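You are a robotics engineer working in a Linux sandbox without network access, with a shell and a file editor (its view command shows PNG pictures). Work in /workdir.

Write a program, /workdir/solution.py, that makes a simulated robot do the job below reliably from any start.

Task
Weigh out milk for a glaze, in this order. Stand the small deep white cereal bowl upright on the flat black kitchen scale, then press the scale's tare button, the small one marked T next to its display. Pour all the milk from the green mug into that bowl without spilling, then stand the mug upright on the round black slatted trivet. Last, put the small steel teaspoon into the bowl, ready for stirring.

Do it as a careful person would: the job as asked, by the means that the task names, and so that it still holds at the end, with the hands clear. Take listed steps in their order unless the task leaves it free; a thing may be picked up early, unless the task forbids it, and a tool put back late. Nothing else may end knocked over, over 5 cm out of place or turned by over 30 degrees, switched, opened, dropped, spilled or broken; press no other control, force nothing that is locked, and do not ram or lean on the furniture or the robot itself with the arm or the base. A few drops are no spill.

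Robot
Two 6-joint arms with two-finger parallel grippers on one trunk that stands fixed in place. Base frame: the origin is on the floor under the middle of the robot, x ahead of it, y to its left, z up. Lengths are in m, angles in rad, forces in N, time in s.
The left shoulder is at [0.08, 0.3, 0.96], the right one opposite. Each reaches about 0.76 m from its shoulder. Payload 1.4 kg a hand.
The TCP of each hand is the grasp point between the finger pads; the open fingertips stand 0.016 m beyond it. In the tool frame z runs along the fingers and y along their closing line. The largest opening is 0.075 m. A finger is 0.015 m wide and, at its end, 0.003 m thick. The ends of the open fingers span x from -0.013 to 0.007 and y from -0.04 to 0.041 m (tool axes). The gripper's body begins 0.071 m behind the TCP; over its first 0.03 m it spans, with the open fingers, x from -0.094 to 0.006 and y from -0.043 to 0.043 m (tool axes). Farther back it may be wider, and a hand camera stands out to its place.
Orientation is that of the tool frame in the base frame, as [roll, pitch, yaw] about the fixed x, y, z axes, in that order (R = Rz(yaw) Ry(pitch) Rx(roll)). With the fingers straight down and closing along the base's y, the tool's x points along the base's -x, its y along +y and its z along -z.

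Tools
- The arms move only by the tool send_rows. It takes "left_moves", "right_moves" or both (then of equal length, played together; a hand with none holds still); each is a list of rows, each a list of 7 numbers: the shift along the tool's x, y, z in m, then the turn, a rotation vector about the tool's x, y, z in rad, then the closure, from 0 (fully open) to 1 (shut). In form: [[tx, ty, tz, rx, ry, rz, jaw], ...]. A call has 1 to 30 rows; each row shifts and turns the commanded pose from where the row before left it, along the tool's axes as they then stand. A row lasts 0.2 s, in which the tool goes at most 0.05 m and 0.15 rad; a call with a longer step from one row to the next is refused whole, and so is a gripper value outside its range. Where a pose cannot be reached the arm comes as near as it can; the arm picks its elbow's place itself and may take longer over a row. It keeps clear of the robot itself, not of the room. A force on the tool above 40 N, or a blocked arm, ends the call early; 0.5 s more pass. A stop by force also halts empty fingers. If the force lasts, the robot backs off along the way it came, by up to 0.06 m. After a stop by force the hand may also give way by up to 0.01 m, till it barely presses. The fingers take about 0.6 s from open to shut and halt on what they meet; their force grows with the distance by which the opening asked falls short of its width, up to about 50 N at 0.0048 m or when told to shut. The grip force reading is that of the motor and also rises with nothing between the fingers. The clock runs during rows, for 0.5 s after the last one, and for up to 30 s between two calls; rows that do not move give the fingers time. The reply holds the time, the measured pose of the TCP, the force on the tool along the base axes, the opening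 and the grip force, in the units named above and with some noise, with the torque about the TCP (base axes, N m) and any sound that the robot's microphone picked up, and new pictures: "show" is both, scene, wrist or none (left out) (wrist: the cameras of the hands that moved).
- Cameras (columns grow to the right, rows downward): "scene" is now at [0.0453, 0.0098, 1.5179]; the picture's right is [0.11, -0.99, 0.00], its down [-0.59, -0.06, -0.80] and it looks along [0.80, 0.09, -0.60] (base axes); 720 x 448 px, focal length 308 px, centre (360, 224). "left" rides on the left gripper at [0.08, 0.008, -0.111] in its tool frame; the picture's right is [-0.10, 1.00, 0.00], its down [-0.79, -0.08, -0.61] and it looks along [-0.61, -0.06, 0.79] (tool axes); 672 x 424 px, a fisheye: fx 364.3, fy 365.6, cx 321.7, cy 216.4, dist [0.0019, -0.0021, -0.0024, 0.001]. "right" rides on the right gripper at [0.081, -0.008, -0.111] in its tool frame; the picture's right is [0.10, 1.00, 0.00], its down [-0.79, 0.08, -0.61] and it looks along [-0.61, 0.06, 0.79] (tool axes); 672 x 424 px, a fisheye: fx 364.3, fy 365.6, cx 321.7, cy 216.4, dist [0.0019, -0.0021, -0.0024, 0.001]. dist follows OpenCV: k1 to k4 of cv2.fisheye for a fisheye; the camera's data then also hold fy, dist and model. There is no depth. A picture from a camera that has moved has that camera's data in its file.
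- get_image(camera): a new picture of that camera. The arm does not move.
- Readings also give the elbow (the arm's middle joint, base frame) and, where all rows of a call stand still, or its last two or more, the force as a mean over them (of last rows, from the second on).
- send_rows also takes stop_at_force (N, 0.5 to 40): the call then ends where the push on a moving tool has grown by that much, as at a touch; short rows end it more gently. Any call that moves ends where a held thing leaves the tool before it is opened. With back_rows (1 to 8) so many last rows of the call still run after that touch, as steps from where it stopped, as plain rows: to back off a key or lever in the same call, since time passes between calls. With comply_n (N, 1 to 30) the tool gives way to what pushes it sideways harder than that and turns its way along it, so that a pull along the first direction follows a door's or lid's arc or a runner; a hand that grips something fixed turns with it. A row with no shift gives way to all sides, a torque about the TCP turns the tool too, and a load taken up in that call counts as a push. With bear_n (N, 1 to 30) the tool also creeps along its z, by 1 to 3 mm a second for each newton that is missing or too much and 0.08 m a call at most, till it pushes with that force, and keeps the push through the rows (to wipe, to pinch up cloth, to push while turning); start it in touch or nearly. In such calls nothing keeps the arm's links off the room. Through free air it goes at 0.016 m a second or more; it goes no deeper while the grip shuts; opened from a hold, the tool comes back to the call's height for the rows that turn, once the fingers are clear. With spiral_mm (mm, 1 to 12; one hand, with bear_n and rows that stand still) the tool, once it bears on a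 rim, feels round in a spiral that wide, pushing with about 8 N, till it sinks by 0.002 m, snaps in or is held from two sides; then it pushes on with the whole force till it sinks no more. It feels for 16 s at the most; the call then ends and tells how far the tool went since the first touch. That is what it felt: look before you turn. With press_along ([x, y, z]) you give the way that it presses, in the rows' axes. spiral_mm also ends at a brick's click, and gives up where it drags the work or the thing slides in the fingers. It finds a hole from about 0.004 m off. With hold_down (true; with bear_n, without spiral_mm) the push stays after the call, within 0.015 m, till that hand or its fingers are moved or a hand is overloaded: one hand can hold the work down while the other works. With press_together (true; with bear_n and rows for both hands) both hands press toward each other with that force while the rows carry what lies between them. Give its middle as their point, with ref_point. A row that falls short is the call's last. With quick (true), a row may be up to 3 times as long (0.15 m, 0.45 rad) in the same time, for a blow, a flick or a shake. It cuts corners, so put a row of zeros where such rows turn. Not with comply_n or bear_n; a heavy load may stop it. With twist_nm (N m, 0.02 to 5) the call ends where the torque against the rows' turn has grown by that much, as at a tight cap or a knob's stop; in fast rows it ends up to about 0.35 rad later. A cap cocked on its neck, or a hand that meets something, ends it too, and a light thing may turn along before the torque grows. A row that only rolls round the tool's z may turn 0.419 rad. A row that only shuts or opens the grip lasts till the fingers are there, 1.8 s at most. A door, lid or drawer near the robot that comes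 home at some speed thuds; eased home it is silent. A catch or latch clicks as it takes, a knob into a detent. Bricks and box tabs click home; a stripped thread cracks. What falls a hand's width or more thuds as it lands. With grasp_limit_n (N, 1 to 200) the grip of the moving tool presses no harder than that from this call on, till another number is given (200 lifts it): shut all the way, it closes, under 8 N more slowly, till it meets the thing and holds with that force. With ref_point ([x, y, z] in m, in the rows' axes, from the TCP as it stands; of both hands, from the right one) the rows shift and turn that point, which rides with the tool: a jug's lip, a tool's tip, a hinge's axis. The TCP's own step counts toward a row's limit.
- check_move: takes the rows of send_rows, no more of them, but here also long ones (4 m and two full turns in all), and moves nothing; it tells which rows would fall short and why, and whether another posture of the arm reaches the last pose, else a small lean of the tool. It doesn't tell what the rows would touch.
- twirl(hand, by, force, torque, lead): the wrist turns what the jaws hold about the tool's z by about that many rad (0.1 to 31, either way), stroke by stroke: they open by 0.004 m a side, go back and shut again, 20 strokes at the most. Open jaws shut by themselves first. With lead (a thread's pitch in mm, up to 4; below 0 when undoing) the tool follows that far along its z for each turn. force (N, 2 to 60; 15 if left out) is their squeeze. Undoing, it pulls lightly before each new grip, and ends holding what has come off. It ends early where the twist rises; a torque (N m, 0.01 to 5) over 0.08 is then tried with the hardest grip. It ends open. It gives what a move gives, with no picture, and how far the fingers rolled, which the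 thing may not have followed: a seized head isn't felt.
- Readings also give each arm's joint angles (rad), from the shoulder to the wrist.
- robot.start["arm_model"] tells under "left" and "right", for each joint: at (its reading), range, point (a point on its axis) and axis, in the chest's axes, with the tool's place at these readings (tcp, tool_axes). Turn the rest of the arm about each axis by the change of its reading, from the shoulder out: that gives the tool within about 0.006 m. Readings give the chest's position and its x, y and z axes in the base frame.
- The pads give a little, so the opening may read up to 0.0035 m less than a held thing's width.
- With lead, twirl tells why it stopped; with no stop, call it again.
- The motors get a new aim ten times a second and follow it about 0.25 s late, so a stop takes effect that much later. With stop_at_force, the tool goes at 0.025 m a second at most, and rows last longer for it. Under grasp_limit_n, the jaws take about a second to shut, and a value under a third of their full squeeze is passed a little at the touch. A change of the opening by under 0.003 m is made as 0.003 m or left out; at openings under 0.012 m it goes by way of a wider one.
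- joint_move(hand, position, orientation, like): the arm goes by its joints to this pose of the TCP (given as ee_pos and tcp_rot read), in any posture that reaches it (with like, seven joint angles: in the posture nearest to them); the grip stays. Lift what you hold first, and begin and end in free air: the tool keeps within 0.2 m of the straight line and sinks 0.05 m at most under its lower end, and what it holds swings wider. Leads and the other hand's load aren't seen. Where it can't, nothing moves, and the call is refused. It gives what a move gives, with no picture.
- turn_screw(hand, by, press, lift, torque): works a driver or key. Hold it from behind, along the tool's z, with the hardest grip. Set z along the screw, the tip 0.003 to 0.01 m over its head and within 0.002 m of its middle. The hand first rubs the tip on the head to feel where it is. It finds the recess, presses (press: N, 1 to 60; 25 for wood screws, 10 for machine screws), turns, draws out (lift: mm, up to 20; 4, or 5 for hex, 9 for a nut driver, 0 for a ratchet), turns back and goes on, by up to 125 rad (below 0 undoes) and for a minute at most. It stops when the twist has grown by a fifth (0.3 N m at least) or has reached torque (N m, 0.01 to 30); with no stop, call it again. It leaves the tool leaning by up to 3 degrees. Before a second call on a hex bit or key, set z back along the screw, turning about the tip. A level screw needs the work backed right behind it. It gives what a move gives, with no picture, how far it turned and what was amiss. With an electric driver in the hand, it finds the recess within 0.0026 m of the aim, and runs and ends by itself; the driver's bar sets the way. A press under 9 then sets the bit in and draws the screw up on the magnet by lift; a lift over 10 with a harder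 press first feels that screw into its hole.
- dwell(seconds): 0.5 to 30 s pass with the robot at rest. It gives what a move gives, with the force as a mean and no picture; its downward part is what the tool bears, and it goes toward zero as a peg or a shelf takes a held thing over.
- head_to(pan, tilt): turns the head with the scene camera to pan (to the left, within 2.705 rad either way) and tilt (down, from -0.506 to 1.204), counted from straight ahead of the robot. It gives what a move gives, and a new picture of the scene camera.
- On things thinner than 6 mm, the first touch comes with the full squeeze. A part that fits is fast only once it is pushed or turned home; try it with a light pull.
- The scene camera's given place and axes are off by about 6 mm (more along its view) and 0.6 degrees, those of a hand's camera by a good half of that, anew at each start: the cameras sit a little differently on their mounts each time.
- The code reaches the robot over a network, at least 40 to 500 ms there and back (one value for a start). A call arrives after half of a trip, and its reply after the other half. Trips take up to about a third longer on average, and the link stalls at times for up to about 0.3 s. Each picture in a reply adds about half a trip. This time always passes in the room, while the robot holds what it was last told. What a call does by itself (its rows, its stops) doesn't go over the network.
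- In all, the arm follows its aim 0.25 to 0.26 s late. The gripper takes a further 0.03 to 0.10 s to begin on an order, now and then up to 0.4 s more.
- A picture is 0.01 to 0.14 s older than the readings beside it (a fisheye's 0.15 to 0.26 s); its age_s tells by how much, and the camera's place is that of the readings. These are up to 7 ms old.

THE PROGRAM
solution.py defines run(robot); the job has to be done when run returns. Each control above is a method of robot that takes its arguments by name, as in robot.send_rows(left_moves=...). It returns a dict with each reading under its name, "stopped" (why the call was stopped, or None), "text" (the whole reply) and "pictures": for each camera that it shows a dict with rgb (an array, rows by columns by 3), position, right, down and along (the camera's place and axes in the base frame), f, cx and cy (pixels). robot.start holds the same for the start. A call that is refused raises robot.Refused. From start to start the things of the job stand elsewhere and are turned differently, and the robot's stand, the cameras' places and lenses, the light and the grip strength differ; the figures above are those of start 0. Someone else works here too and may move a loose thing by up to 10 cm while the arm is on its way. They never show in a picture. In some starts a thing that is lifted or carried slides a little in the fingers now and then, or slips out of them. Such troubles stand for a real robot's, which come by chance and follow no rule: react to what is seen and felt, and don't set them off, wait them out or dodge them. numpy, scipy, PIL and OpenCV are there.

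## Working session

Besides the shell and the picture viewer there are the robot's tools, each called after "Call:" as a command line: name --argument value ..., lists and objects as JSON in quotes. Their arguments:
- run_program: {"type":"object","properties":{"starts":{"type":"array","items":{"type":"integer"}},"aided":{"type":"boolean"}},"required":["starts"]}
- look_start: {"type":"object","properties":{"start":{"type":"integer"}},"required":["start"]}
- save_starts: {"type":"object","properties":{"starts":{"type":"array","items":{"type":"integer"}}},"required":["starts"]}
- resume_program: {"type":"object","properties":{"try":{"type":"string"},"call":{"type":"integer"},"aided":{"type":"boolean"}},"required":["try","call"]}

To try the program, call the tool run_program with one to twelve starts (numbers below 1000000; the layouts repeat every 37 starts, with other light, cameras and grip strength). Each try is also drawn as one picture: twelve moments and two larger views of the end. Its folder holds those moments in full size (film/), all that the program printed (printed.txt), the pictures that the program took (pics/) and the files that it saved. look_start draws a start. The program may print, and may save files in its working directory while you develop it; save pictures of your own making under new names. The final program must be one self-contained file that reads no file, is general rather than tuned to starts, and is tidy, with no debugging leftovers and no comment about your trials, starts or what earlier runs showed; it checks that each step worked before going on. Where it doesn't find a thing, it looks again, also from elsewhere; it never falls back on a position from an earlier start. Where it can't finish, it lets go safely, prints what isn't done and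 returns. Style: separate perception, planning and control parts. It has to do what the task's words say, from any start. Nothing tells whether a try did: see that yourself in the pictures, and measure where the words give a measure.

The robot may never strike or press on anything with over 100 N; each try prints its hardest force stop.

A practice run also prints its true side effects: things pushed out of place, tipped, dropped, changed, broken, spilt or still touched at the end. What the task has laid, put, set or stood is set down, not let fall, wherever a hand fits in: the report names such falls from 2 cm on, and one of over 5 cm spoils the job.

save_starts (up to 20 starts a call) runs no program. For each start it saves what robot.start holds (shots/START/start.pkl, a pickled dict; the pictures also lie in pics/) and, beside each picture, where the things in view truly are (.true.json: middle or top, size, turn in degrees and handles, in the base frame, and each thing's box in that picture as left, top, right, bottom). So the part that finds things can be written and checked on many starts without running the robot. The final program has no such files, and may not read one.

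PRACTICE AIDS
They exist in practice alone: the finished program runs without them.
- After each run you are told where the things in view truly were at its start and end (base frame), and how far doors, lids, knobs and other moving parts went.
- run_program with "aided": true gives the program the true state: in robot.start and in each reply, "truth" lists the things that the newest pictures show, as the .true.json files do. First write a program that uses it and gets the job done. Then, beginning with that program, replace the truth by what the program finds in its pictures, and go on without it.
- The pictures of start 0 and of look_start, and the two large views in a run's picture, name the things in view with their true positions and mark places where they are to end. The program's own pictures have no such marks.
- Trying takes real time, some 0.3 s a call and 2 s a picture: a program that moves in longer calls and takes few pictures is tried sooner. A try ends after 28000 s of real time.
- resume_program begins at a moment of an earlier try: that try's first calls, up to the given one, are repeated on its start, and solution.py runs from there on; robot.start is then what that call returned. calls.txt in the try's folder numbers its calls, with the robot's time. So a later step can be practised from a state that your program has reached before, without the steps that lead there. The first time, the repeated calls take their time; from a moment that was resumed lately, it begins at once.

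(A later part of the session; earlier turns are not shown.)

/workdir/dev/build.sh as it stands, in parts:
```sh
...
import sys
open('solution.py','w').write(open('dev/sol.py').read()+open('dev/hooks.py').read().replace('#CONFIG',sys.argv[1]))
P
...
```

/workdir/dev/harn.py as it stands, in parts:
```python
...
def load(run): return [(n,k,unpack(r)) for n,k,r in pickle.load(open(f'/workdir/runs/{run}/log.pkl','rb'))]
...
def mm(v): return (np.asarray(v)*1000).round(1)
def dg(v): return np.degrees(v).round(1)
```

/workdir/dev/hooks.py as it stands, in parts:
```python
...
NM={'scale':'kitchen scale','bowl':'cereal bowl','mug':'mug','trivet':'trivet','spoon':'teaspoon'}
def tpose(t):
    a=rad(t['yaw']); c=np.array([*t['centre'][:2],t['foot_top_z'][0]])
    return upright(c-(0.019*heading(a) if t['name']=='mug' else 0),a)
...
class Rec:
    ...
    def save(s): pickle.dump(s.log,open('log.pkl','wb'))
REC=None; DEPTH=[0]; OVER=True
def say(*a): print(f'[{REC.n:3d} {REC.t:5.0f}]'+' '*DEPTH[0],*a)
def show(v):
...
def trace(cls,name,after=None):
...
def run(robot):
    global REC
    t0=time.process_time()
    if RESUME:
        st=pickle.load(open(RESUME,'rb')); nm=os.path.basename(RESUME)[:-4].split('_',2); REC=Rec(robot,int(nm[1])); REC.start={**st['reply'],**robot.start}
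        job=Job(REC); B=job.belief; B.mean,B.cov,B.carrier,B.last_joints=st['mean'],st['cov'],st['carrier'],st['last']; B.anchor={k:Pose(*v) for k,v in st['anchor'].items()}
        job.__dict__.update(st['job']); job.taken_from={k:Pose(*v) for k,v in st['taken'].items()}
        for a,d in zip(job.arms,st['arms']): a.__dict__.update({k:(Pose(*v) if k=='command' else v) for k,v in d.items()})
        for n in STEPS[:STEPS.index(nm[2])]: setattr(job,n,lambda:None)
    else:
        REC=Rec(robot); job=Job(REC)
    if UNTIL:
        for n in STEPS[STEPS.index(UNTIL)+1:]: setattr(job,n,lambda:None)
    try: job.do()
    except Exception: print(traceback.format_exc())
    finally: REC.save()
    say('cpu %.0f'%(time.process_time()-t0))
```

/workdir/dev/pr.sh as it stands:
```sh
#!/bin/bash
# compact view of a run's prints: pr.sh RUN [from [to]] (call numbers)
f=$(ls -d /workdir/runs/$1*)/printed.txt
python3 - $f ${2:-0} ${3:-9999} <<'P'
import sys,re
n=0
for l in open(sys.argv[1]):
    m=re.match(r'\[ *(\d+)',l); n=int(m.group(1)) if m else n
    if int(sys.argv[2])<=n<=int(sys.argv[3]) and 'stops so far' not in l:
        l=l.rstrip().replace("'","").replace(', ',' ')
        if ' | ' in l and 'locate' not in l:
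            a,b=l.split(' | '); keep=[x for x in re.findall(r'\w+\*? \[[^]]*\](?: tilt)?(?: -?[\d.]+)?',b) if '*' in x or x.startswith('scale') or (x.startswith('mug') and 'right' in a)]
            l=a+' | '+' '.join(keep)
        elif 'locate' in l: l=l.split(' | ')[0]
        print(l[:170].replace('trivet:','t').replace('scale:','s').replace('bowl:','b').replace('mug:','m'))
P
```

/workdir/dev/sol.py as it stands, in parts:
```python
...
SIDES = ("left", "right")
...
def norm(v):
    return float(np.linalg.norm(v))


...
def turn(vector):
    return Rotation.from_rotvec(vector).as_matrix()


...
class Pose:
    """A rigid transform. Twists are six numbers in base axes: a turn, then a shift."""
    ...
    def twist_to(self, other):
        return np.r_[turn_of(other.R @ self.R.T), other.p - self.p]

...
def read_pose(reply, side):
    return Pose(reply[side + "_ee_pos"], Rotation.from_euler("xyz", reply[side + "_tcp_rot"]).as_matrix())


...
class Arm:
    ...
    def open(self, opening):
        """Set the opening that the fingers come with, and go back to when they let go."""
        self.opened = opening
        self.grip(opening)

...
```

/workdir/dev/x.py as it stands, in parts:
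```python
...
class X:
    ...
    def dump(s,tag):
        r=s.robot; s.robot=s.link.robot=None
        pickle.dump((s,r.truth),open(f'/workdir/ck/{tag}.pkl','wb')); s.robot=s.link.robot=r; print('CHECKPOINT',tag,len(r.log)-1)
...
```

```bash
cd /workdir; python - <<'P'
import re
s=open('dev/hooks.py').read()
s=s.replace("""def say(*a): print(f'[{REC.n:3d} {REC.t:5.0f}]'+' '*DEPTH[0],*a)""",
"""def say(*a): print(f'[{REC.n:3d} {REC.t:5.0f}]'+' '*DEPTH[0],*a)""")
s=s.replace("""def tpose(t):""","""import builtins
TRACE=[]
def print(*a):
    l=' '.join(map(str,a)); TRACE.append(l)
    if l.startswith(('Setback','Not done','Traceback')): builtins.print(f'[{REC.n}]',l)
def tpose(t):""",1)
s=s.replace("""    finally: REC.save()
    say('cpu %.0f'%(time.process_time()-t0))""","""    finally: REC.save()
    say('cpu %.0f'%(time.process_time()-t0)); open('trace.txt','w').write('\\n'.join(TRACE)+'\\n'); builtins.print(TRACE[-1])""")
open('dev/hooks.py','w').write(s)
s=open('dev/pr.sh').read()
s=s.replace("f=$(ls -d /workdir/runs/$1*)/printed.txt","d=$(ls -d /workdir/runs/$1*|head -1); f=$d/trace.txt; [ -f $f ] || f=$d/printed.txt")
open('dev/pr.sh','w').write(s)
P
cat dev/hold.py dev/t_j.py dev/calls.py dev/ed.py; ls runs | tail -12; ls runs/028_start14 | head -30; du -sh runs; df -h /workdir | tail -1
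```

```text
from harn import *
import sys,glob
L=pickle.load(open(glob.glob(f'/workdir/runs/{sys.argv[1]}*')[0]+'/log.pkl','rb')); side=sys.argv[2]; off=int(sys.argv[6]) if len(sys.argv)>6 else 0
for i in range(int(sys.argv[4]),int(sys.argv[5])+1):
    n,k,r=L[i-off]; s={t['name']:t for t in r.get('truth') or []}.get(NM[sys.argv[3]])
    if n=='get_image' or side+'_ee_pos' not in r: continue
    H=read_pose(r,side)
    print(i,n[:4],len(k.get(side+'_moves',[])),r['t'],mm(H.p).astype(int),'pitch',dg(np.arcsin(-H.R[2,2])),mm(r[side+'_opening']),int(r[side+'_finger_force']),r.get('heard') or '',s and f"{s['centre']} {s['yaw']} tilt {s['tilt']} foot {s['foot_top_z'][0]} in hand {mm(H.inverse()@np.array(s['centre'])).astype(int)}")
from harn import *
import sys,glob
L=pickle.load(open(glob.glob(f'/workdir/runs/{sys.argv[1]}*')[0]+'/log.pkl','rb')); side=sys.argv[2]
K=Kinematics(L[0][2],side); print('straight',dg(K.straight),dg(K.limits).tolist(),K.upper,K.fore,K.link,K.wrist,K.base,K.offset)
cmd=read_pose(L[0][2],side)
for i,(n,k,r) in enumerate(L):
    if n=='joint_move' and k['hand']==side: cmd=Pose(k['position'],Rotation.from_euler('xyz',k['orientation']).as_matrix())
    for row in k.get(side+'_moves',[]): cmd=cmd@Pose(row[:3],turn(row[3:6]))
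    if int(sys.argv[3])<=i<=int(sys.argv[4]) and n=='send_rows' and side+'_moves' in k:
        q,s=K.solve(cmd); print(i,len(k[side+'_moves']),r['t'],'cmd',dg(q),'slack',mm(s),'read-cmd',dg(read_joints(r,side)-q),mm(read_pose(r,side).p-cmd.p),r[side+'_wrist_force'],r['stopped'] and 'STOP')
    if r.get('stopped'): cmd=read_pose(r,side)
from harn import *
import sys,glob
L=pickle.load(open(glob.glob(f'/workdir/runs/{sys.argv[1]}*')[0]+'/log.pkl','rb')); side=sys.argv[2]; name=NM[sys.argv[3]]; off=int(sys.argv[6]) if len(sys.argv)>6 else 0
for i in range(int(sys.argv[4]),int(sys.argv[5])+1):
    n,k,r=L[i-off]
    s={t['name']:t for t in r.get('truth') or []}.get(name); s=s and (s['centre'],s['yaw'],s['foot_top_z'])
    if 't' in r: print(i,n,len(k.get(side+'_moves',[])),r['t'],mm(r[side+'_ee_pos']),dg(r[side+'_tcp_rot']),r[side+'_wrist_force'],mm(r[side+'_opening']),r[side+'_finger_force'],r.get('heard') or '',s)
    else: print(i,n,s)
def sub(f,a,b):
    f='/workdir/'+f; s=open(f).read(); assert s.count(a)==1,(f,a,s.count(a)); open(f,'w').write(s.replace(a,b))
def between(f,a,b,new):
    f='/workdir/'+f; s=open(f).read(); assert s.count(a)==1,(a,s.count(a)); i=s.index(a); j=s.index(b,i) if b else len(s); open(f,'w').write(s[:i]+new+s[j:])
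022_start30
023_start30
024_start30
025_start30
026_start14
027_start19
028_start14
028_start19
028_start2
028_start30
028_start31
028_start36
calls.txt
ck_000_begin.pkl
ck_004_stand_bowl.pkl
ck_037_press_tare.pkl
ck_052_pour_milk.pkl
ck_176_stand_mug.pkl
ck_193_lay_spoon.pkl
ck_212_lay_spoon.pkl
ck_237_lay_spoon.pkl
film
film.png
log.pkl
ov_005.jpg
ov_007.jpg
ov_010.jpg
ov_013.jpg
ov_016.jpg
ov_023.jpg
ov_024.jpg
ov_027.jpg
ov_028.jpg
ov_037.jpg
ov_039.jpg
ov_042.jpg
ov_044.jpg
ov_049.jpg
ov_053.jpg
ov_055.jpg
ov_058.jpg
ov_063.jpg
1.2G	runs
/dev/vda        252G  2.7G   79G   4% /
```

```bash
cd /workdir; dev/pr.sh 028_start19 130 260 | cut -c1-150 | head -150
```

```text
[130   230]   -> pitch 30.0 off [0.2 -0.3 1.9] 0.2
[135   235]  locate mug True [625.2 -79.9 880.0] 173.4 0.98
[135   235]  lift right mug 3.5
[136   236]   grip 0.0 -> 14.4
[140   242]   -> opening 14.2 weight 3.6
[141   242] right {m 0.96} hand [-0.0 0.0 -0.0] 0.0 | scale [-0.5 -7.5] -0.6 mug* [-3.0 -5.6 2.5] tilt 3.2
[142   242] scene {s 0.85 t 0.88 b 0.95} | scale [-0.5 -7.4] -0.6 mug* [-3.1 -5.5 2.5] tilt 3.2
[143   246] lag right [-1.9 -0.9 -8.8] [-0.0 -0.5 2.2 -0.9 -0.2 0.1] lead [-0.2 0.8 -0.6 0.5 -0.3 -0.3]
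[144   246] right {m 0.98} hand [0.0 -0.0 0.0] 0.0 | scale [-0.5 -7.4] -0.6 mug* [-1.6 -5.9 1.8] tilt 1.0
[145   246] scene {m 0.86 s 0.83 b 0.95} | scale [-0.4 -7.3] -0.6 mug* [-2.7 -7.7 -0.6] tilt 1.0
[146   249] lag right [-0.2 -0.3 -10.6] [-0.0 0.2 1.2 -0.6 0.0 0.2] lead [0.1 -0.8 0.7 -0.5 0.3 -0.3]
[147   249] right {m 0.96 s 0.96} hand [1.3 -2.3 -4.0] 0.4 | scale [-0.7 -8.1] -0.7 mug* [-2.0 -7.6 -1.6] tilt 19.4
[148   249] scene {s 0.89 b 0.97} | scale [-0.7 -8.1] -0.6 mug* [-2.0 -7.5 -1.6] tilt 19.4
[150   252] right {m 0.96 s 1.0 b 0.83} hand [0.9 -1.1 -1.9] 0.2 | scale [-0.9 -8.9] -0.7 mug* [-2.7 -10.0 -1.2] tilt 39.6
[151   252] scene {s 0.96 t 0.87 b 0.98} | scale [-0.9 -8.9] -0.7 mug* [-1.7 -10.0 -1.2] tilt 39.6
[153   255] right {m 1.0 s 0.97 b 0.82} hand [0.8 -0.2 -0.1] 0.1 | scale [-0.9 -9.1] -0.7 mug* [-2.3 -11.4 -1.5] tilt 48.0
[155   257] right {m 1.0 s 0.99 b 0.7} hand [0.7 -0.2 -0.3] 0.1 | scale [-0.9 -9.2] -0.8 mug* [-3.4 -11.5 -1.2] tilt 56.7
[157   260] right {m 1.0 s 0.99 b 0.86} hand [0.4 0.2 0.7] 0.1 | scale [-0.8 -8.9] -0.7 mug* [-2.7 -10.9 -1.6] tilt 65.7
[159   262] right {m 1.0 s 1.0 b 0.67} hand [0.4 -0.4 -0.2] 0.0 | scale [-0.8 -9.0] -0.8 mug* [-2.2 -10.9 -1.4] tilt 74.0
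[161   265] right {m 1.0 s 1.0 b 0.75} hand [0.4 0.0 0.1] 0.0 | scale [-0.8 -8.9] -0.8 mug* [-1.7 -11.4 -2.0] tilt 82.2
[163   268] right {m 1.0 s 0.85 b 0.64} hand [-0.4 1.8 -0.0] 0.1 | scale [-0.6 -8.4] -0.7 mug* [-0.6 -12.8 -1.7] tilt 90.8
[165   270] right {m 0.96 s 0.97 b 0.64} hand [-0.3 0.5 -0.2] 0.1 | scale [-0.6 -8.3] -0.7 mug* [-0.7 -12.0 -1.2] tilt 98.7
[167   273] right {m 0.94 s 1.0 b 0.88} hand [-0.3 0.3 -0.1] 0.1 | scale [-0.6 -8.2] -0.7 mug* [-0.8 -11.9 -0.9] tilt 106.9
[169   276] right {m 0.98 s 1.0 b 0.81} hand [0.1 -0.1 -0.2] 0.1 | scale [-0.6 -8.2] -0.7 mug* [-0.1 -12.4 -0.4] tilt 115.5
      #171> stopped in row 3 (right hand): the arm was blocked; the commanded pose is now the measured one
Setback: send_rows was stopped: stopped in row 3 (right hand): the arm was blocked; the commanded pose is now the measured one.
[171   280] recover
[172   281]  withdraw left
[177   288]  lag right [1.5 1.6 -20.1] [0.1 1.5 -0.1 0.7 0.3 -0.1] lead [-0.0 -0.8 -0.6 0.5 0.1 0.0]
[178   289]  survey
[179   290]   scene {m 0.96 s 0.92 t 0.67 b 0.97} | scale [-0.5 -8.1] -0.7 mug* [-3.0 -10.3 0.7] tilt 104.9
[179   290] ===== pour_milk
[180   290] right {m 0.96 s 1.0 b 0.91} hand [0.8 -0.8 -1.1] 0.2 | scale [-0.6 -8.2] -0.7 mug* [-0.7 -10.0 -0.7] tilt 105.0
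[181   290] scene {m 0.92 s 0.92 t 0.67 b 0.97} | scale [-0.5 -8.2] -0.7 mug* [-1.3 -9.9 -0.5] tilt 105.4
[184   298] right {m 0.96} hand [-0.0 -0.0 0.0] 0.0 | scale [-0.5 -8.2] -0.7 mug* [-1.2 -5.9 0.1] tilt 1.3
[185   298] scene {m 0.81 s 0.85 b 0.95} | scale [-0.5 -7.9] -0.7 mug* [-2.7 -7.3 -0.7] tilt 1.7
[187   302] right {m 0.96 s 0.93} hand [1.7 -1.6 -2.5] 0.3 | scale [-0.6 -8.4] -0.7 mug* [-1.9 -7.2 -2.1] tilt 19.8
[188   302] scene {s 0.85 b 0.95} | scale [-0.6 -8.4] -0.7 mug* [-1.9 -7.2 -2.1] tilt 19.8
[190   305] right {m 0.96 s 1.0 b 0.83} hand [0.4 -0.6 -0.9] 0.1 | scale [-0.7 -8.5] -0.8 mug* [-2.9 -9.9 -1.9] tilt 39.6
[191   305] scene {s 0.89 t 0.85 b 0.95} | scale [-0.7 -8.5] -0.7 mug* [-2.9 -9.9 -1.9] tilt 39.6
[193   308] right {m 0.98 s 0.99 b 0.8} hand [0.5 0.2 -0.1] 0.1 | scale [-0.7 -8.5] -0.8 mug* [-3.4 -10.0 -1.5] tilt 48.1
[195   310] right {m 0.98 s 1.0 b 0.73} hand [0.4 0.3 0.3] 0.1 | scale [-0.7 -8.4] -0.8 mug* [-3.4 -10.4 -2.7] tilt 56.6
[197   313] right {m 1.0 s 1.0 b 0.44} hand [0.3 -0.1 -0.2] 0.1 | scale [-0.7 -8.5] -0.8 mug* [-3.0 -10.5 -1.6] tilt 65.4
[199   315] right {m 1.0 s 1.0} hand [0.1 0.1 0.1] 0.0 | scale [-0.7 -8.5] -0.8 mug* [-1.7 -10.2 -1.3] tilt 74.0
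[201   318] right {m 1.0 s 1.0 b 0.26} hand [0.2 -0.2 0.2] 0.0 | scale [-0.7 -8.5] -0.8 mug* [-2.2 -10.5 -1.4] tilt 82.1
[203   320] right {m 0.96 s 0.97 b 0.64} hand [-0.4 1.2 -0.1] 0.1 | scale [-0.6 -8.2] -0.8 mug* [-0.7 -12.1 -1.3] tilt 90.5
[205   323] right {m 0.96 s 1.0 b 0.65} hand [-0.6 0.7 -0.3] 0.1 | scale [-0.6 -8.1] -0.8 mug* [0.1 -10.9 -0.4] tilt 98.6
[207   325] right {m 0.94 s 1.0 b 0.8} hand [-0.3 0.3 -0.1] 0.0 | scale [-0.6 -8.0] -0.8 mug* [-0.8 -11.2 -0.8] tilt 106.5
[209   328] right {m 0.94 s 1.0 b 0.92} hand [-0.3 -0.1 -0.3] 0.1 | scale [-0.6 -8.0] -0.7 mug* [-0.4 -11.8 -0.6] tilt 116.1
      #211> stopped in row 3 (right hand): the arm was blocked; the commanded pose is now the measured one
Setback: send_rows was stopped: stopped in row 3 (right hand): the arm was blocked; the commanded pose is now the measured one.
[211   332] recover
[212   333]  withdraw left
[217   341]  lag right [1.8 0.2 -19.8] [-0.1 1.3 0.0 0.9 0.0 0.1] lead [-0.0 -0.8 -0.6 0.5 0.1 0.0]
[218   342]  survey
[219   343]   scene {m 0.96 s 0.93 t 0.7 b 0.97} | scale [-0.5 -8.0] -0.7 mug* [-3.5 -10.6 1.3] tilt 105.4
[219   343] ===== pour_milk
[220   343] right {m 0.96 s 1.0 b 0.72} hand [1.2 -0.8 -1.1] 0.2 | scale [-0.5 -8.0] -0.7 mug* [-1.1 -9.9 -0.5] tilt 105.8
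[221   343] scene {m 0.92 s 0.92 t 0.7 b 0.97} | scale [-0.5 -8.0] -0.7 mug* [-1.5 -10.1 -0.4] tilt 105.9
[224   351] right {m 1.0} hand [-0.0 0.0 0.0] 0.0 | scale [-0.5 -8.0] -0.7 mug* [-1.6 -5.9 0.8] tilt 2.4
[225   351] scene {m 0.76 s 0.81 b 0.94} | scale [-0.5 -7.8] -0.7 mug* [-3.0 -6.9 -0.3] tilt 3.2
[227   354] right {m 0.98 s 1.0} hand [1.7 -1.0 -1.3] 0.3 | scale [-0.5 -8.1] -0.7 mug* [-1.1 -6.3 -2.0] tilt 20.3
[228   354] scene {s 0.85 b 0.94} | scale [-0.5 -8.1] -0.7 mug* [-1.0 -6.3 -2.0] tilt 20.3
[229   357] lag right [0.1 0.6 -8.4] [-0.0 0.7 -0.1 0.5 -0.0 0.5] lead [0.2 -0.8 0.6 -0.5 0.3 -0.3]
[230   357] right {m 0.98 s 0.99 b 0.86} hand [0.2 -0.4 -1.0] 0.1 | scale [-0.6 -8.1] -0.7 mug* [-2.6 -9.2 -1.8] tilt 39.4
[231   357] scene {s 0.9 t 0.81 b 0.93} | scale [-0.6 -8.1] -0.7 mug* [-2.6 -9.2 -1.8] tilt 39.4
[233   360] right {m 1.0 s 0.99 b 0.86} hand [0.4 -0.1 -0.0] 0.1 | scale [-0.6 -8.1] -0.7 mug* [-2.6 -9.9 -1.9] tilt 47.9
[235   363] right {m 0.98 s 1.0 b 0.7} hand [0.6 0.0 0.6] 0.1 | scale [-0.6 -8.0] -0.7 mug* [-2.1 -9.0 -2.2] tilt 56.8
[237   365] right {m 0.96 s 1.0 b 0.47} hand [0.0 -0.0 0.1] 0.0 | scale [-0.6 -8.0] -0.7 mug* [-1.2 -8.9 -1.9] tilt 65.6
[239   368] right {m 1.0 s 1.0 b 0.14} hand [0.2 -0.1 -0.1] 0.0 | scale [-0.6 -8.1] -0.7 mug* [-1.1 -8.8 -1.4] tilt 74.0
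[241   371] right {m 0.98 s 0.95} hand [-0.3 0.8 0.1] 0.1 | scale [-0.5 -7.9] -0.7 mug* [-0.5 -10.4 -2.1] tilt 80.9
[243   373] right {m 1.0 s 1.0 b 0.43} hand [-0.5 0.9 -0.1] 0.1 | scale [-0.5 -7.8] -0.7 mug* [-0.4 -11.1 -1.7] tilt 90.3
[245   376] right {m 0.98 s 1.0 b 0.64} hand [-0.4 0.4 -0.2] 0.1 | scale [-0.5 -7.7] -0.7 mug* [-0.7 -10.6 -0.9] tilt 98.5
[247   378] right {m 0.98 s 1.0 b 0.87} hand [-0.1 -0.2 -0.3] 0.0 | scale [-0.5 -7.7] -0.7 mug* [-0.4 -11.3 -0.6] tilt 107.2
[249   381] right {m 0.96 s 1.0 b 0.86} hand [-0.2 -0.0 -0.8] 0.1 | scale [-0.5 -7.7] -0.7 mug* [0.0 -10.5 -1.1] tilt 115.6
[251   384] lag right [1.2 -1.1 -9.2] [-0.1 0.5 0.3 0.1 0.3 0.1] lead [0.2 -0.8 -0.6 0.5 0.3 0.3]
      #255> stopped in row 3 (right hand): the arm was blocked; the commanded pose is now the measured one
Setback: send_rows was stopped: stopped in row 3 (right hand): the arm was blocked; the commanded pose is now the measured one.
[255   391] recover
[256   392]  withdraw left
```

```bash
cd /workdir/dev; python t_j.py 028_start19 right 160 177 | cut -c1-220; python - <<'P'
from harn import *
import glob
for run,calls in (('028_start19',(171,211,251,253,255)),('028_start30',(82,))):
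    L=pickle.load(open(glob.glob(f'/workdir/runs/{run}*')[0]+'/log.pkl','rb'))
    for i in calls:
        n,k,r=L[i]
        print(run,i,n,{a:b for a,b in k.items() if 'moves' not in a},r['t'],L[i-1][2].get('t'))
        for row in k.get('right_moves',k.get('left_moves',[])): print('   ',mm(row[:3]),dg(row[3:6]),row[6])
        print(r['text'][:200] if r['stopped'] else '')
P
```

```text
straight 13.8 [[-148.0, 173.0], [-88.0, 118.0], [2.0, 175.0], [-88.0, 88.0], [2.0, 178.0], [-118.0, 118.0]] 0.26399367416663605 0.25221589957811935 0.07400627999999998 [-0.0440893   0.         -0.16627956] [ 0.0599 -0.30
160 8 265.1 cmd [ 33.4  48.8  68.3 -31.5  96.3 -80.7] slack 57.3 read-cmd [-0.2  1.1  0.4  6.2  0.3  1.1] [  1.8  -1.7 -43. ] [-0.8, -0.5, -1.2] None
162 9 267.9 cmd [ 32.7  49.4  72.8 -39.8  91.8 -89.2] slack 66.9 read-cmd [0.2 0.8 0.5 5.8 0.3 1. ] [  1.9   2.1 -38.9] [-3.1, -0.5, -2.8] None
164 8 270.4 cmd [ 32.1  50.3  75.5 -46.1  87.5 -97.2] slack 73.0 read-cmd [0.2 0.7 0.5 5.6 0.7 1.1] [  2.9   2.9 -37.5] [-0.4, 1.1, -0.5] None
166 8 273.1 cmd [  31.3   51.6   77.5  -52.6   82.4 -104.9] slack 77.8 read-cmd [0.1 0.9 0.4 5.6 0.4 0.9] [  5.4   4.  -37. ] [1.7, 1.7, -0.8] None
168 9 275.9 cmd [  30.6   53.3   78.3  -57.6   77.7 -112.9] slack 79.6 read-cmd [0.1 0.6 0.6 6.  0.2 1. ] [  7.1   4.2 -37.8] [1.1, 0.6, -1.1] None
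171 3 279.6 cmd [  32.1   49.7   75.5  -49.3   84.9 -106.3] slack 73.1 read-cmd [-0.3  3.4  2.1  8.3 -0.2  0.9] [ 10.6   2.5 -91.7] [0.0, -0.5, -0.7] STOP
177 6 288.3 cmd [  31.7   50.5   74.1  -36.1   84.8 -105.3] slack 69.9 read-cmd [ 0.2  1.6  2.  -0.5  0.3 -0.1] [ -1.3   1.  -33.1] [-1.4, -1.5, -6.0] None
028_start19 171 send_rows {} 279.6 277.8
    [  7.  -14.1   4.4] [-0.4  1.6  2.1] 1.0
    [ 6.7 -6.1  4.5] [-2.   2.4  3.6] 1.0
    [1.4 0.6 1.1] [-1.2  0.8  1.5] 1.0
t: 279.6
left_ee_pos: [0.2993, 0.4003, 1.0587]
left_tcp_rot: [-3.129, 0.483, -2.864]
left_wrist_force: [-0.2, 1.0, 0.4]
left_moment: [-0.01, 0.0, 0.0]
left_opening: 0.075
left_finger_force: 0.1
left_j
028_start19 211 send_rows {} 331.9 330.1
    [  7.5 -15.1   4.3] [-0.6  1.6  2. ] 1.0
    [ 6.6 -5.8  5.2] [-2.4  2.3  3.5] 1.0
    [1.4 0.3 1.2] [-1.4  0.8  1.5] 1.0
t: 331.9
left_ee_pos: [0.3037, 0.4024, 1.0547]
left_tcp_rot: [-3.126, 0.466, -2.855]
left_wrist_force: [-0.2, 0.7, -0.1]
left_moment: [0.03, 0.01, 0.03]
left_opening: 0.075
left_finger_force: 0.0
left
028_start19 251 send_rows {} 384.5 383.2
    [ 5.4 -9.4  2.9] [-0.6  1.2  2.3] 1.0
    [  9.4 -10.6   4.1] [-0.8  2.1  3.7] 1.0
    [1.5 0.6 0.8] [-0.9  0.7  1.7] 1.0

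028_start19 253 send_rows {} 387.4 386.1
    [-5.3 14.8 -3.8] [ 0.  -1.2 -2.2] 1.0
    [-7.   6.1 -3.1] [ 1.3 -1.8 -3.9] 1.0
    [-1.6 -0.9 -0.7] [ 0.8 -0.6 -1.7] 1.0

028_start19 255 send_rows {} 390.8 389.1
    [ 5.2 -8.8  3. ] [-0.6  1.2  2.3] 1.0
    [  9.5 -10.7   4. ] [-0.7  1.9  3.7] 1.0
    [1.5 0.7 0.8] [-0.9  0.6  1.7] 1.0
t: 390.8
left_ee_pos: [0.3009, 0.402, 1.0606]
left_tcp_rot: [-3.135, 0.489, -2.857]
left_wrist_force: [0.6, -0.1, -0.3]
left_moment: [0.0, 0.0, 0.02]
left_opening: 0.075
left_finger_force: 0.1
left_jo
028_start30 82 send_rows {} 145.0 142.2
    [-6.6 -0.7 -0.6] [ 0.  -0.9 -0.2] 1.0
    [-6.6 -0.3 -0.9] [ 0.  -1.  -0.2] 1.0
    [-6.6 -0.3 -0.9] [ 0.  -1.  -0.2] 1.0
    [-6.7 -0.3 -0.9] [ 0.  -1.  -0.2] 1.0
    [-6.7 -0.3 -0.8] [ 0.  -1.  -0.2] 1.0
    [-6.7 -0.3 -0.8] [ 0.  -1.  -0.2] 1.0
    [-6.7 -0.3 -0.8] [ 0.  -1.  -0.2] 1.0
    [-6.7 -0.3 -0.7] [ 0.  -1.  -0.2] 1.0
t: 145.0
left_ee_pos: [0.2873, 0.3955, 1.0512]
left_tcp_rot: [-3.112, 0.433, -2.807]
left_wrist_force: [0.2, 0.4, 0.5]
left_moment: [-0.02, -0.02, 0.02]
left_opening: 0.0751
left_finger_force: 0.1
lef
```

```bash
cd /workdir; dev/pr.sh 028_start30 70 95 | cut -c1-160; cd dev;  python t_j.py 028_start30 right 76 86 | cut -c1-220
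```

```text
[ 70   128]   right {m 0.9} hand [2.2 -5.9 1.7] 0.5 | scale [11.8 -16.6] -0.8 mug [7.6 -18.8] -3.1
[ 75   135]   -> pitch 27.0 off [3.9 1.8 2.6] 0.5
[ 80   140]  locate mug True [777.4 -26.3 880.0] -126.1 0.76
[ 80   140]  lift right mug 3.5
[ 81   142]   grip 0.0 -> 13.6
      #82> stopped in row 8 (right hand): the arm was blocked; the commanded pose is now the measured one
Setback: send_rows was stopped: stopped in row 8 (right hand): the arm was blocked; the commanded pose is now the measured one.
[ 82   145] recover
[ 83   146]  withdraw left
[ 88   154]  lag right [-3.3 -1.1 -19.8] [0.0 2.5 -2.7 3.2 0.1 -0.2] lead [-0.0 0.8 -0.6 0.5 -0.0 -0.1]
[ 89   155]  survey
[ 90   156]   scene {m 0.92 s 0.79 b 0.97} | scale [11.8 -16.6] -0.8 mug* [9.2 -20.0 -3.7] tilt 5.8
[ 90   156] ===== pour_milk
[ 91   156] right {m 1.0} hand [-0.0 0.0 -0.0] 0.0 | scale [11.8 -16.5] -0.8 mug* [10.2 -19.3 3.1] tilt 4.0
[ 92   156] scene {m 0.53 s 0.77 b 0.97} | scale [11.9 -16.1] -0.7 mug* [9.7 -18.8 2.7] tilt 3.7
[ 94   159] right {m 1.0} hand [0.0 -0.0 -0.0] 0.0 | scale [11.9 -16.1] -0.7 mug* [10.8 -18.1 3.5] tilt 1.4
[ 95   159] scene {m 0.71 s 0.8 b 0.94} | scale [12.1 -15.4] -0.7 mug* [9.9 -17.9 3.1] tilt 1.7
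straight 13.8 [[-148.0, 173.0], [-88.0, 118.0], [2.0, 175.0], [-88.0, 88.0], [2.0, 178.0], [-118.0, 118.0]] 0.26403880396638674 0.2522715005703181 0.07402855 [-0.04393252  0.         -0.16623955] [ 0.0601 -0.3     0.96  
76 2 136.2 cmd [18.7 61.4 38.4 15.1 79.2 -6.2] slack 11.8 read-cmd [-0.3  0.6  0.   0.5  0.4 -0.2] [ 0.3 -4.6 -9.7] [-4.4, -1.0, -2.4] None
77 2 137.5 cmd [18.7 61.4 38.4 15.1 79.2 -6.2] slack 11.8 read-cmd [-0.3  0.7  0.   0.4  0.1 -0.2] [ 0.3 -4.3 -9.3] [1.3, 0.0, -0.4] None
78 2 138.8 cmd [18.7 61.4 38.4 15.1 79.2 -6.2] slack 11.8 read-cmd [-0.2  0.7  0.   0.4 -0.2 -0.3] [-0.3 -2.9 -8.8] [4.8, 0.5, 0.1] None
79 2 140.1 cmd [18.7 61.4 38.4 15.1 79.2 -6.2] slack 11.8 read-cmd [-0.1  0.4  0.4 -0.2 -0.3 -0.3] [-0.4 -1.2 -8.5] [5.5, 1.5, 1.0] None
81 2 142.2 cmd [18.7 61.4 38.4 15.1 79.2 -6.2] slack 11.8 read-cmd [-0.1  0.2  0.9 -0.4 -0.2 -0.3] [-0.8 -1.6 -8.9] [-2.5, -0.7, -0.1] None
82 8 145.0 cmd [18.7 59.9 36.4 10.2 78.6 -5.9] slack 10.0 read-cmd [-0.1  2.   2.9  4.   0.5 -0.7] [-11.2  -6.9 -61.6] [-1.6, -0.2, 0.2] STOP
```

```bash
cd /workdir/dev; cat harn.py | head -30; cat > t_block.py <<'P'
from harn import *
import sys,glob,os
rows=[]
for f in sorted(glob.glob('/workdir/runs/*/log.pkl')):
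    try: L=pickle.load(open(f,'rb'))
    except Exception as e: continue
    if L[0][2].get('t',0)>0: known={'left':False,'right':False}
    else: known={'left':True,'right':True}
    try: cmd={s:read_pose(L[0][2],s) for s in SIDES}
    except Exception: continue
    last=dict(cmd); 
    for i,(n,k,r) in enumerate(L):
        if 'left_ee_pos' not in r: continue
        for side in SIDES:
            c0=cmd[side]
            if n=='joint_move' and k['hand']==side: cmd[side]=Pose(k['position'],Rotation.from_euler('xyz',k['orientation']).as_matrix()); known[side]=True
            for row in k.get(side+'_moves',[]): cmd[side]=cmd[side]@Pose(row[:3],turn(row[3:6]))
            P=read_pose(r,side)
            if n=='send_rows' and side+'_moves' in k and known[side]:
                d=cmd[side].p-c0.p
                rows.append((f.split('/')[-2],i,side,len(k[side+'_moves']),norm(d),(P.p-last[side].p)@d/(norm(d)+1e-9),norm(c0.p-last[side].p),norm(cmd[side].p-P.p),norm(cmd[side].twist_to(P)[:3]),(r.get('stopped') or '')[:70],r[side+'_opening']))
            last[side]=P
        if r.get('stopped'): cmd={s:read_pose(r,s) for s in SIDES}; known={s:False for s in SIDES}
pickle.dump(rows,open('/tmp/block.pkl','wb'))
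print(len(rows))
f=lambda r:print(r[0],r[1],r[2],'rows',r[3],'cmd %.0f moved %.0f lag0 %.0f lag1 %.0f rot %.1f'%(*(1000*np.array(r[4:8])),np.degrees(r[8])),'open %.1f'%(r[10]*1000),r[9])
for r in rows:
    if 'blocked' in r[9]: f(r)
print('--- largest lags')
for r in sorted([r for r in rows if not r[9]],key=lambda r:-r[7])[:12]: f(r)
print('--- least progress')
for r in sorted([r for r in rows if not r[9] and r[4]>.015],key=lambda r:r[5]/r[4])[:30]: f(r)
P
python t_block.py
```

```text
import pickle,cv2,numpy as np,inspect
from sol import *
NM={'scale':'kitchen scale','bowl':'cereal bowl','mug':'mug','trivet':'trivet','spoon':'teaspoon'}
def tpose(t):
    a=rad(t['yaw']); c=np.array([*t['centre'][:2],t['foot_top_z'][0]])
    return upright(c-(0.019*heading(a) if t['name']=='mug' else 0),a)
def pack(r):
    r=dict(r); r['pictures']={c:{**p,'rgb':cv2.imencode('.png',p['rgb'])[1]} for c,p in r.get('pictures',{}).items()}; return r
def unpack(r):
    r=dict(r); r['pictures']={c:{**p,'rgb':cv2.imdecode(p['rgb'],1)} for c,p in r.get('pictures',{}).items()}; return r
class Rec:
    def __init__(s,robot): s._r=robot; s.start=robot.start; s.Refused=robot.Refused; s.log=[('start',{},pack(robot.start))]; s.truth={t['name']:t for t in robot.start.get('truth',[])}
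    def __getattr__(s,n):
        def f(**k):
            r=getattr(s._r,n)(**k); s.log.append((n,k,pack(r))); s.truth.update({t['name']:t for t in r.get('truth') or []})
            for l in r['text'].split('\n'):
                if not l.startswith(('t:','left_','right_','chest','head','left joints','right joints')) and n!='get_image': print(f'    #{len(s.log)-1}>',l[:200])
            return r
        return f
    def save(s): pickle.dump(s.log,open('log.pkl','wb'))
def load(run): return [(n,k,unpack(r)) for n,k,r in pickle.load(open(f'/workdir/runs/{run}/log.pkl','rb'))]
def overlay(B,pic,names):
    im=cv2.resize(pic.reply['pictures'][pic.source]['rgb'][...,::-1],None,fx=1,fy=1).copy(); im[pic.free<.5]//=2
    for n in names:
        if n=='fingers' or B.knows(n):
            for o,P in B.curves(pic,n):
                for u in o.seen(pic.camera,P)[0]: cv2.circle(im,tuple(np.round(np.clip(u,-1e4,1e4)).astype(int).tolist()),1,(0,0,255),-1)
    return im
def mm(v): return (np.asarray(v)*1000).round(1)
def dg(v): return np.degrees(v).round(1)
1560
018_start30 82 right rows 4 cmd 18 moved -25 lag0 54 lag1 97 rot 15.3 open 13.9 stopped in row 4 (right hand): the arm was blocked; the commanded pose
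028_start19 171 right rows 3 cmd 26 moved -25 lag0 39 lag1 92 rot 13.8 open 14.0 stopped in row 3 (right hand): the arm was blocked; the commanded pose
028_start19 211 right rows 3 cmd 28 moved -28 lag0 40 lag1 98 rot 14.1 open 13.9 stopped in row 3 (right hand): the arm was blocked; the commanded pose
028_start19 255 right rows 3 cmd 26 moved -34 lag0 34 lag1 96 rot 13.7 open 13.7 stopped in row 3 (right hand): the arm was blocked; the commanded pose
028_start30 82 right rows 8 cmd 54 moved -0 lag0 9 lag1 63 rot 8.8 open 13.6 stopped in row 8 (right hand): the arm was blocked; the commanded pose
--- largest lags
003_start4 5 right rows 4 cmd 38 moved 43 lag0 148 lag1 161 rot 15.0 open 75.1 
003_start4 4 right rows 4 cmd 58 moved 58 lag0 126 lag1 148 rot 14.3 open 75.1 
003_start4 6 right rows 4 cmd 28 moved 9 lag0 161 lag1 145 rot 11.1 open 75.1 
003_start4 7 right rows 6 cmd 160 moved 147 lag0 145 lag1 127 rot 14.3 open 75.1 
003_start4 3 right rows 11 cmd 268 moved 171 lag0 75 lag1 126 rot 11.0 open 75.1 
003_start4 8 right rows 8 cmd 236 moved 228 lag0 127 lag1 111 rot 14.2 open 75.1 
003_start4 17 left rows 4 cmd 119 moved 95 lag0 45 lag1 93 rot 1.4 open 75.1 
003_start4 15 left rows 3 cmd 84 moved 89 lag0 76 lag1 88 rot 1.9 open 75.1 
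003_start4 18 left rows 4 cmd 46 moved 40 lag0 93 lag1 86 rot 1.7 open 75.1 
003_start4 20 left rows 5 cmd 0 moved 0 lag0 86 lag1 86 rot 2.0 open 38.1 
003_start4 19 left rows 5 cmd 0 moved 0 lag0 86 lag1 86 rot 2.0 open 0.0 
028_start30 102 right rows 8 cmd 17 moved -13 lag0 50 lag1 79 rot 11.5 open 13.6 
--- least progress
028_start30 102 right rows 8 cmd 17 moved -13 lag0 50 lag1 79 rot 11.5 open 13.6 
028_start19 253 right rows 3 cmd 26 moved -10 lag0 71 lag1 33 rot 6.8 open 13.7 
015_start7 32 left rows 3 cmd 18 moved -4 lag0 38 lag1 19 rot 3.9 open 9.5 
028_start19 251 right rows 3 cmd 26 moved -4 lag0 39 lag1 71 rot 9.6 open 13.7 
018_start0 120 right rows 1 cmd 16 moved -0 lag0 15 lag1 30 rot 3.6 open 75.0 
028_start30 19 left rows 7 cmd 30 moved -0 lag0 3 lag1 31 rot 6.5 open 11.0 
028_start31 140 right rows 3 cmd 15 moved -0 lag0 7 lag1 8 rot 0.6 open 44.7 
028_start14 96 right rows 6 cmd 19 moved 0 lag0 14 lag1 8 rot 0.3 open 6.8 
018_start0 125 right rows 6 cmd 17 moved 0 lag0 6 lag1 11 rot 2.1 open 74.1 
028_start14 73 right rows 6 cmd 20 moved 0 lag0 14 lag1 6 rot 1.0 open 6.9 
018_start19 147 right rows 4 cmd 19 moved 0 lag0 25 lag1 7 rot 0.9 open 14.0 
018_start19 116 right rows 6 cmd 17 moved 0 lag0 6 lag1 11 rot 2.4 open 74.1 
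018_start14 128 right rows 1 cmd 17 moved 0 lag0 15 lag1 32 rot 4.0 open 75.0 
007_start14 31 right rows 5 cmd 66 moved 2 lag0 48 lag1 17 rot 1.5 open 74.2 
028_start31 148 right rows 8 cmd 37 moved 1 lag0 9 lag1 45 rot 7.2 open 13.9 
018_start0 123 right rows 6 cmd 24 moved 1 lag0 39 lag1 16 rot 1.8 open 74.2 
018_start19 111 right rows 1 cmd 16 moved 1 lag0 11 lag1 26 rot 2.7 open 75.0 
007_start14 24 right rows 5 cmd 66 moved 2 lag0 10 lag1 54 rot 7.4 open 74.5 
028_start30 148 right rows 7 cmd 35 moved 1 lag0 23 lag1 10 rot 1.7 open 13.3 
028_start36 41 left rows 9 cmd 47 moved 2 lag0 21 lag1 25 rot 3.2 open 9.5 
028_start2 19 left rows 7 cmd 31 moved 1 lag0 6 lag1 36 rot 6.7 open 11.2 
028_start31 18 left rows 7 cmd 24 moved 1 lag0 4 lag1 22 rot 4.7 open 10.8 
028_start14 94 right rows 6 cmd 23 moved 1 lag0 5 lag1 19 rot 3.8 open 6.8 
028_start19 113 right rows 6 cmd 35 moved 2 lag0 10 lag1 26 rot 3.9 open 3.4 
018_start14 85 right rows 1 cmd 16 moved 1 lag0 15 lag1 30 rot 3.5 open 75.0 
028_start19 323 right rows 7 cmd 39 moved 2 lag0 23 lag1 14 rot 2.2 open 13.7 
014_start7 23 left rows 7 cmd 30 moved 2 lag0 9 lag1 37 rot 6.5 open 11.2 
028_start19 45 left rows 9 cmd 40 moved 2 lag0 40 lag1 3 rot 0.2 open 4.7 
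018_start14 19 left rows 7 cmd 27 moved 1 lag0 4 lag1 23 rot 4.8 open 11.1 
018_start19 67 right rows 6 cmd 34 moved 2 lag0 9 lag1 24 rot 3.5 open 74.4 
```

```bash
cd /workdir/dev; python - <<'P'
import pickle,numpy as np
rows=pickle.load(open('/tmp/block.pkl','rb'))
f=lambda r:print(r[0],r[1],r[2],'rows',r[3],'cmd %.0f moved %.0f lag0 %.0f lag1 %.0f rot %.1f'%(*(1000*np.array(r[4:8])),np.degrees(r[8])),'open %.1f'%(r[10]*1000),r[9])
for r in rows:
    if r[7]>.056 and not r[0].startswith('003'): f(r)
P
grep -l blocked /workdir/runs/*/printed.txt; grep -h "blocked" /workdir/runs/0{0,1,2}*/calls.txt | head
```

```text
015_start7 80 right rows 7 cmd 46 moved 21 lag0 40 lag1 64 rot 9.6 open 13.9 
015_start7 81 right rows 2 cmd 1 moved 1 lag0 64 lag1 64 rot 9.9 open 13.9 
015_start7 82 right rows 2 cmd 1 moved 1 lag0 64 lag1 64 rot 9.9 open 13.9 
015_start7 89 right rows 9 cmd 52 moved 37 lag0 53 lag1 68 rot 9.8 open 13.9 
015_start7 90 right rows 8 cmd 20 moved 21 lag0 68 lag1 58 rot 9.1 open 13.9 
015_start7 114 right rows 7 cmd 17 moved 18 lag0 52 lag1 56 rot 7.7 open 13.7 
018_start0 159 right rows 10 cmd 63 moved 45 lag0 52 lag1 71 rot 10.6 open 13.8 
018_start0 183 right rows 7 cmd 24 moved 37 lag0 39 lag1 58 rot 7.6 open 13.7 
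018_start0 184 right rows 7 cmd 11 moved 8 lag0 58 lag1 61 rot 8.0 open 13.7 
018_start0 185 right rows 7 cmd 14 moved 14 lag0 61 lag1 59 rot 7.9 open 13.7 
018_start19 156 right rows 8 cmd 5 moved 4 lag0 56 lag1 56 rot 10.0 open 13.8 
018_start19 178 right rows 6 cmd 27 moved 28 lag0 53 lag1 63 rot 8.9 open 13.8 
018_start30 80 right rows 8 cmd 54 moved 5 lag0 11 lag1 59 rot 9.6 open 13.9 
018_start30 82 right rows 4 cmd 18 moved -25 lag0 54 lag1 97 rot 15.3 open 13.9 stopped in row 4 (right hand): the arm was blocked; the commanded pose
028_start14 133 right rows 8 cmd 57 moved 36 lag0 48 lag1 68 rot 10.4 open 13.7 
028_start14 168 right rows 7 cmd 12 moved 10 lag0 54 lag1 60 rot 8.2 open 13.6 
028_start14 169 right rows 7 cmd 13 moved 14 lag0 60 lag1 57 rot 7.7 open 13.6 
028_start14 170 right rows 6 cmd 21 moved 20 lag0 57 lag1 57 rot 8.0 open 13.6 
028_start19 146 right rows 8 cmd 56 moved 39 lag0 55 lag1 73 rot 10.7 open 14.2 
028_start19 149 right rows 9 cmd 34 moved 33 lag0 73 lag1 71 rot 10.7 open 14.2 
028_start19 152 right rows 8 cmd 4 moved 5 lag0 71 lag1 70 rot 10.6 open 14.2 
028_start19 154 right rows 8 cmd 7 moved 5 lag0 70 lag1 68 rot 10.3 open 14.0 
028_start19 171 right rows 3 cmd 26 moved -25 lag0 39 lag1 92 rot 13.8 open 14.0 stopped in row 3 (right hand): the arm was blocked; the commanded pose
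028_start19 186 right rows 9 cmd 66 moved 44 lag0 35 lag1 56 rot 8.3 open 14.0 
028_start19 211 right rows 3 cmd 28 moved -28 lag0 40 lag1 98 rot 14.1 open 13.9 stopped in row 3 (right hand): the arm was blocked; the commanded pose
028_start19 226 right rows 9 cmd 49 moved 44 lag0 56 lag1 59 rot 8.3 open 13.7 
028_start19 229 right rows 8 cmd 29 moved 31 lag0 59 lag1 57 rot 8.5 open 13.7 
028_start19 251 right rows 3 cmd 26 moved -4 lag0 39 lag1 71 rot 9.6 open 13.7 
028_start19 255 right rows 3 cmd 26 moved -34 lag0 34 lag1 96 rot 13.7 open 13.7 stopped in row 3 (right hand): the arm was blocked; the commanded pose
028_start19 270 right rows 8 cmd 56 moved 35 lag0 36 lag1 57 rot 8.1 open 13.7 
028_start19 305 right rows 7 cmd 13 moved 8 lag0 52 lag1 59 rot 7.9 open 13.7 
028_start19 306 right rows 7 cmd 13 moved 9 lag0 59 lag1 59 rot 8.0 open 13.7 
028_start19 307 right rows 6 cmd 21 moved 20 lag0 59 lag1 58 rot 7.7 open 13.7 
028_start30 82 right rows 8 cmd 54 moved -0 lag0 9 lag1 63 rot 8.8 open 13.6 stopped in row 8 (right hand): the arm was blocked; the commanded pose
028_start30 93 right rows 4 cmd 45 moved 40 lag0 66 lag1 73 rot 10.4 open 13.6 
028_start30 96 right rows 9 cmd 55 moved 56 lag0 73 lag1 73 rot 11.1 open 13.6 
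028_start30 102 right rows 8 cmd 17 moved -13 lag0 50 lag1 79 rot 11.5 open 13.6 
028_start30 104 right rows 7 cmd 13 moved -6 lag0 79 lag1 59 rot 9.7 open 13.6 
028_start30 106 right rows 7 cmd 10 moved 10 lag0 59 lag1 58 rot 9.8 open 13.6 
028_start30 130 right rows 7 cmd 21 moved 26 lag0 29 lag1 58 rot 7.9 open 13.3 
028_start30 131 right rows 7 cmd 25 moved 17 lag0 58 lag1 64 rot 8.3 open 13.6 
028_start31 112 right rows 9 cmd 111 moved 107 lag0 47 lag1 59 rot 9.5 open 13.9 
028_start31 149 right rows 7 cmd 37 moved 18 lag0 45 lag1 63 rot 9.2 open 13.9 
028_start31 150 right rows 3 cmd 3 moved 6 lag0 63 lag1 60 rot 9.3 open 13.9 
028_start31 151 right rows 2 cmd 1 moved 4 lag0 60 lag1 57 rot 8.9 open 13.9 
028_start36 18 left rows 7 cmd 45 moved 24 lag0 39 lag1 58 rot 8.6 open 9.5 
/workdir/runs/018_start30/printed.txt
/workdir/runs/021_start30/printed.txt
/workdir/runs/023_start30/printed.txt
/workdir/runs/025_start30/printed.txt
/workdir/runs/028_start19/printed.txt
/workdir/runs/028_start30/printed.txt
```

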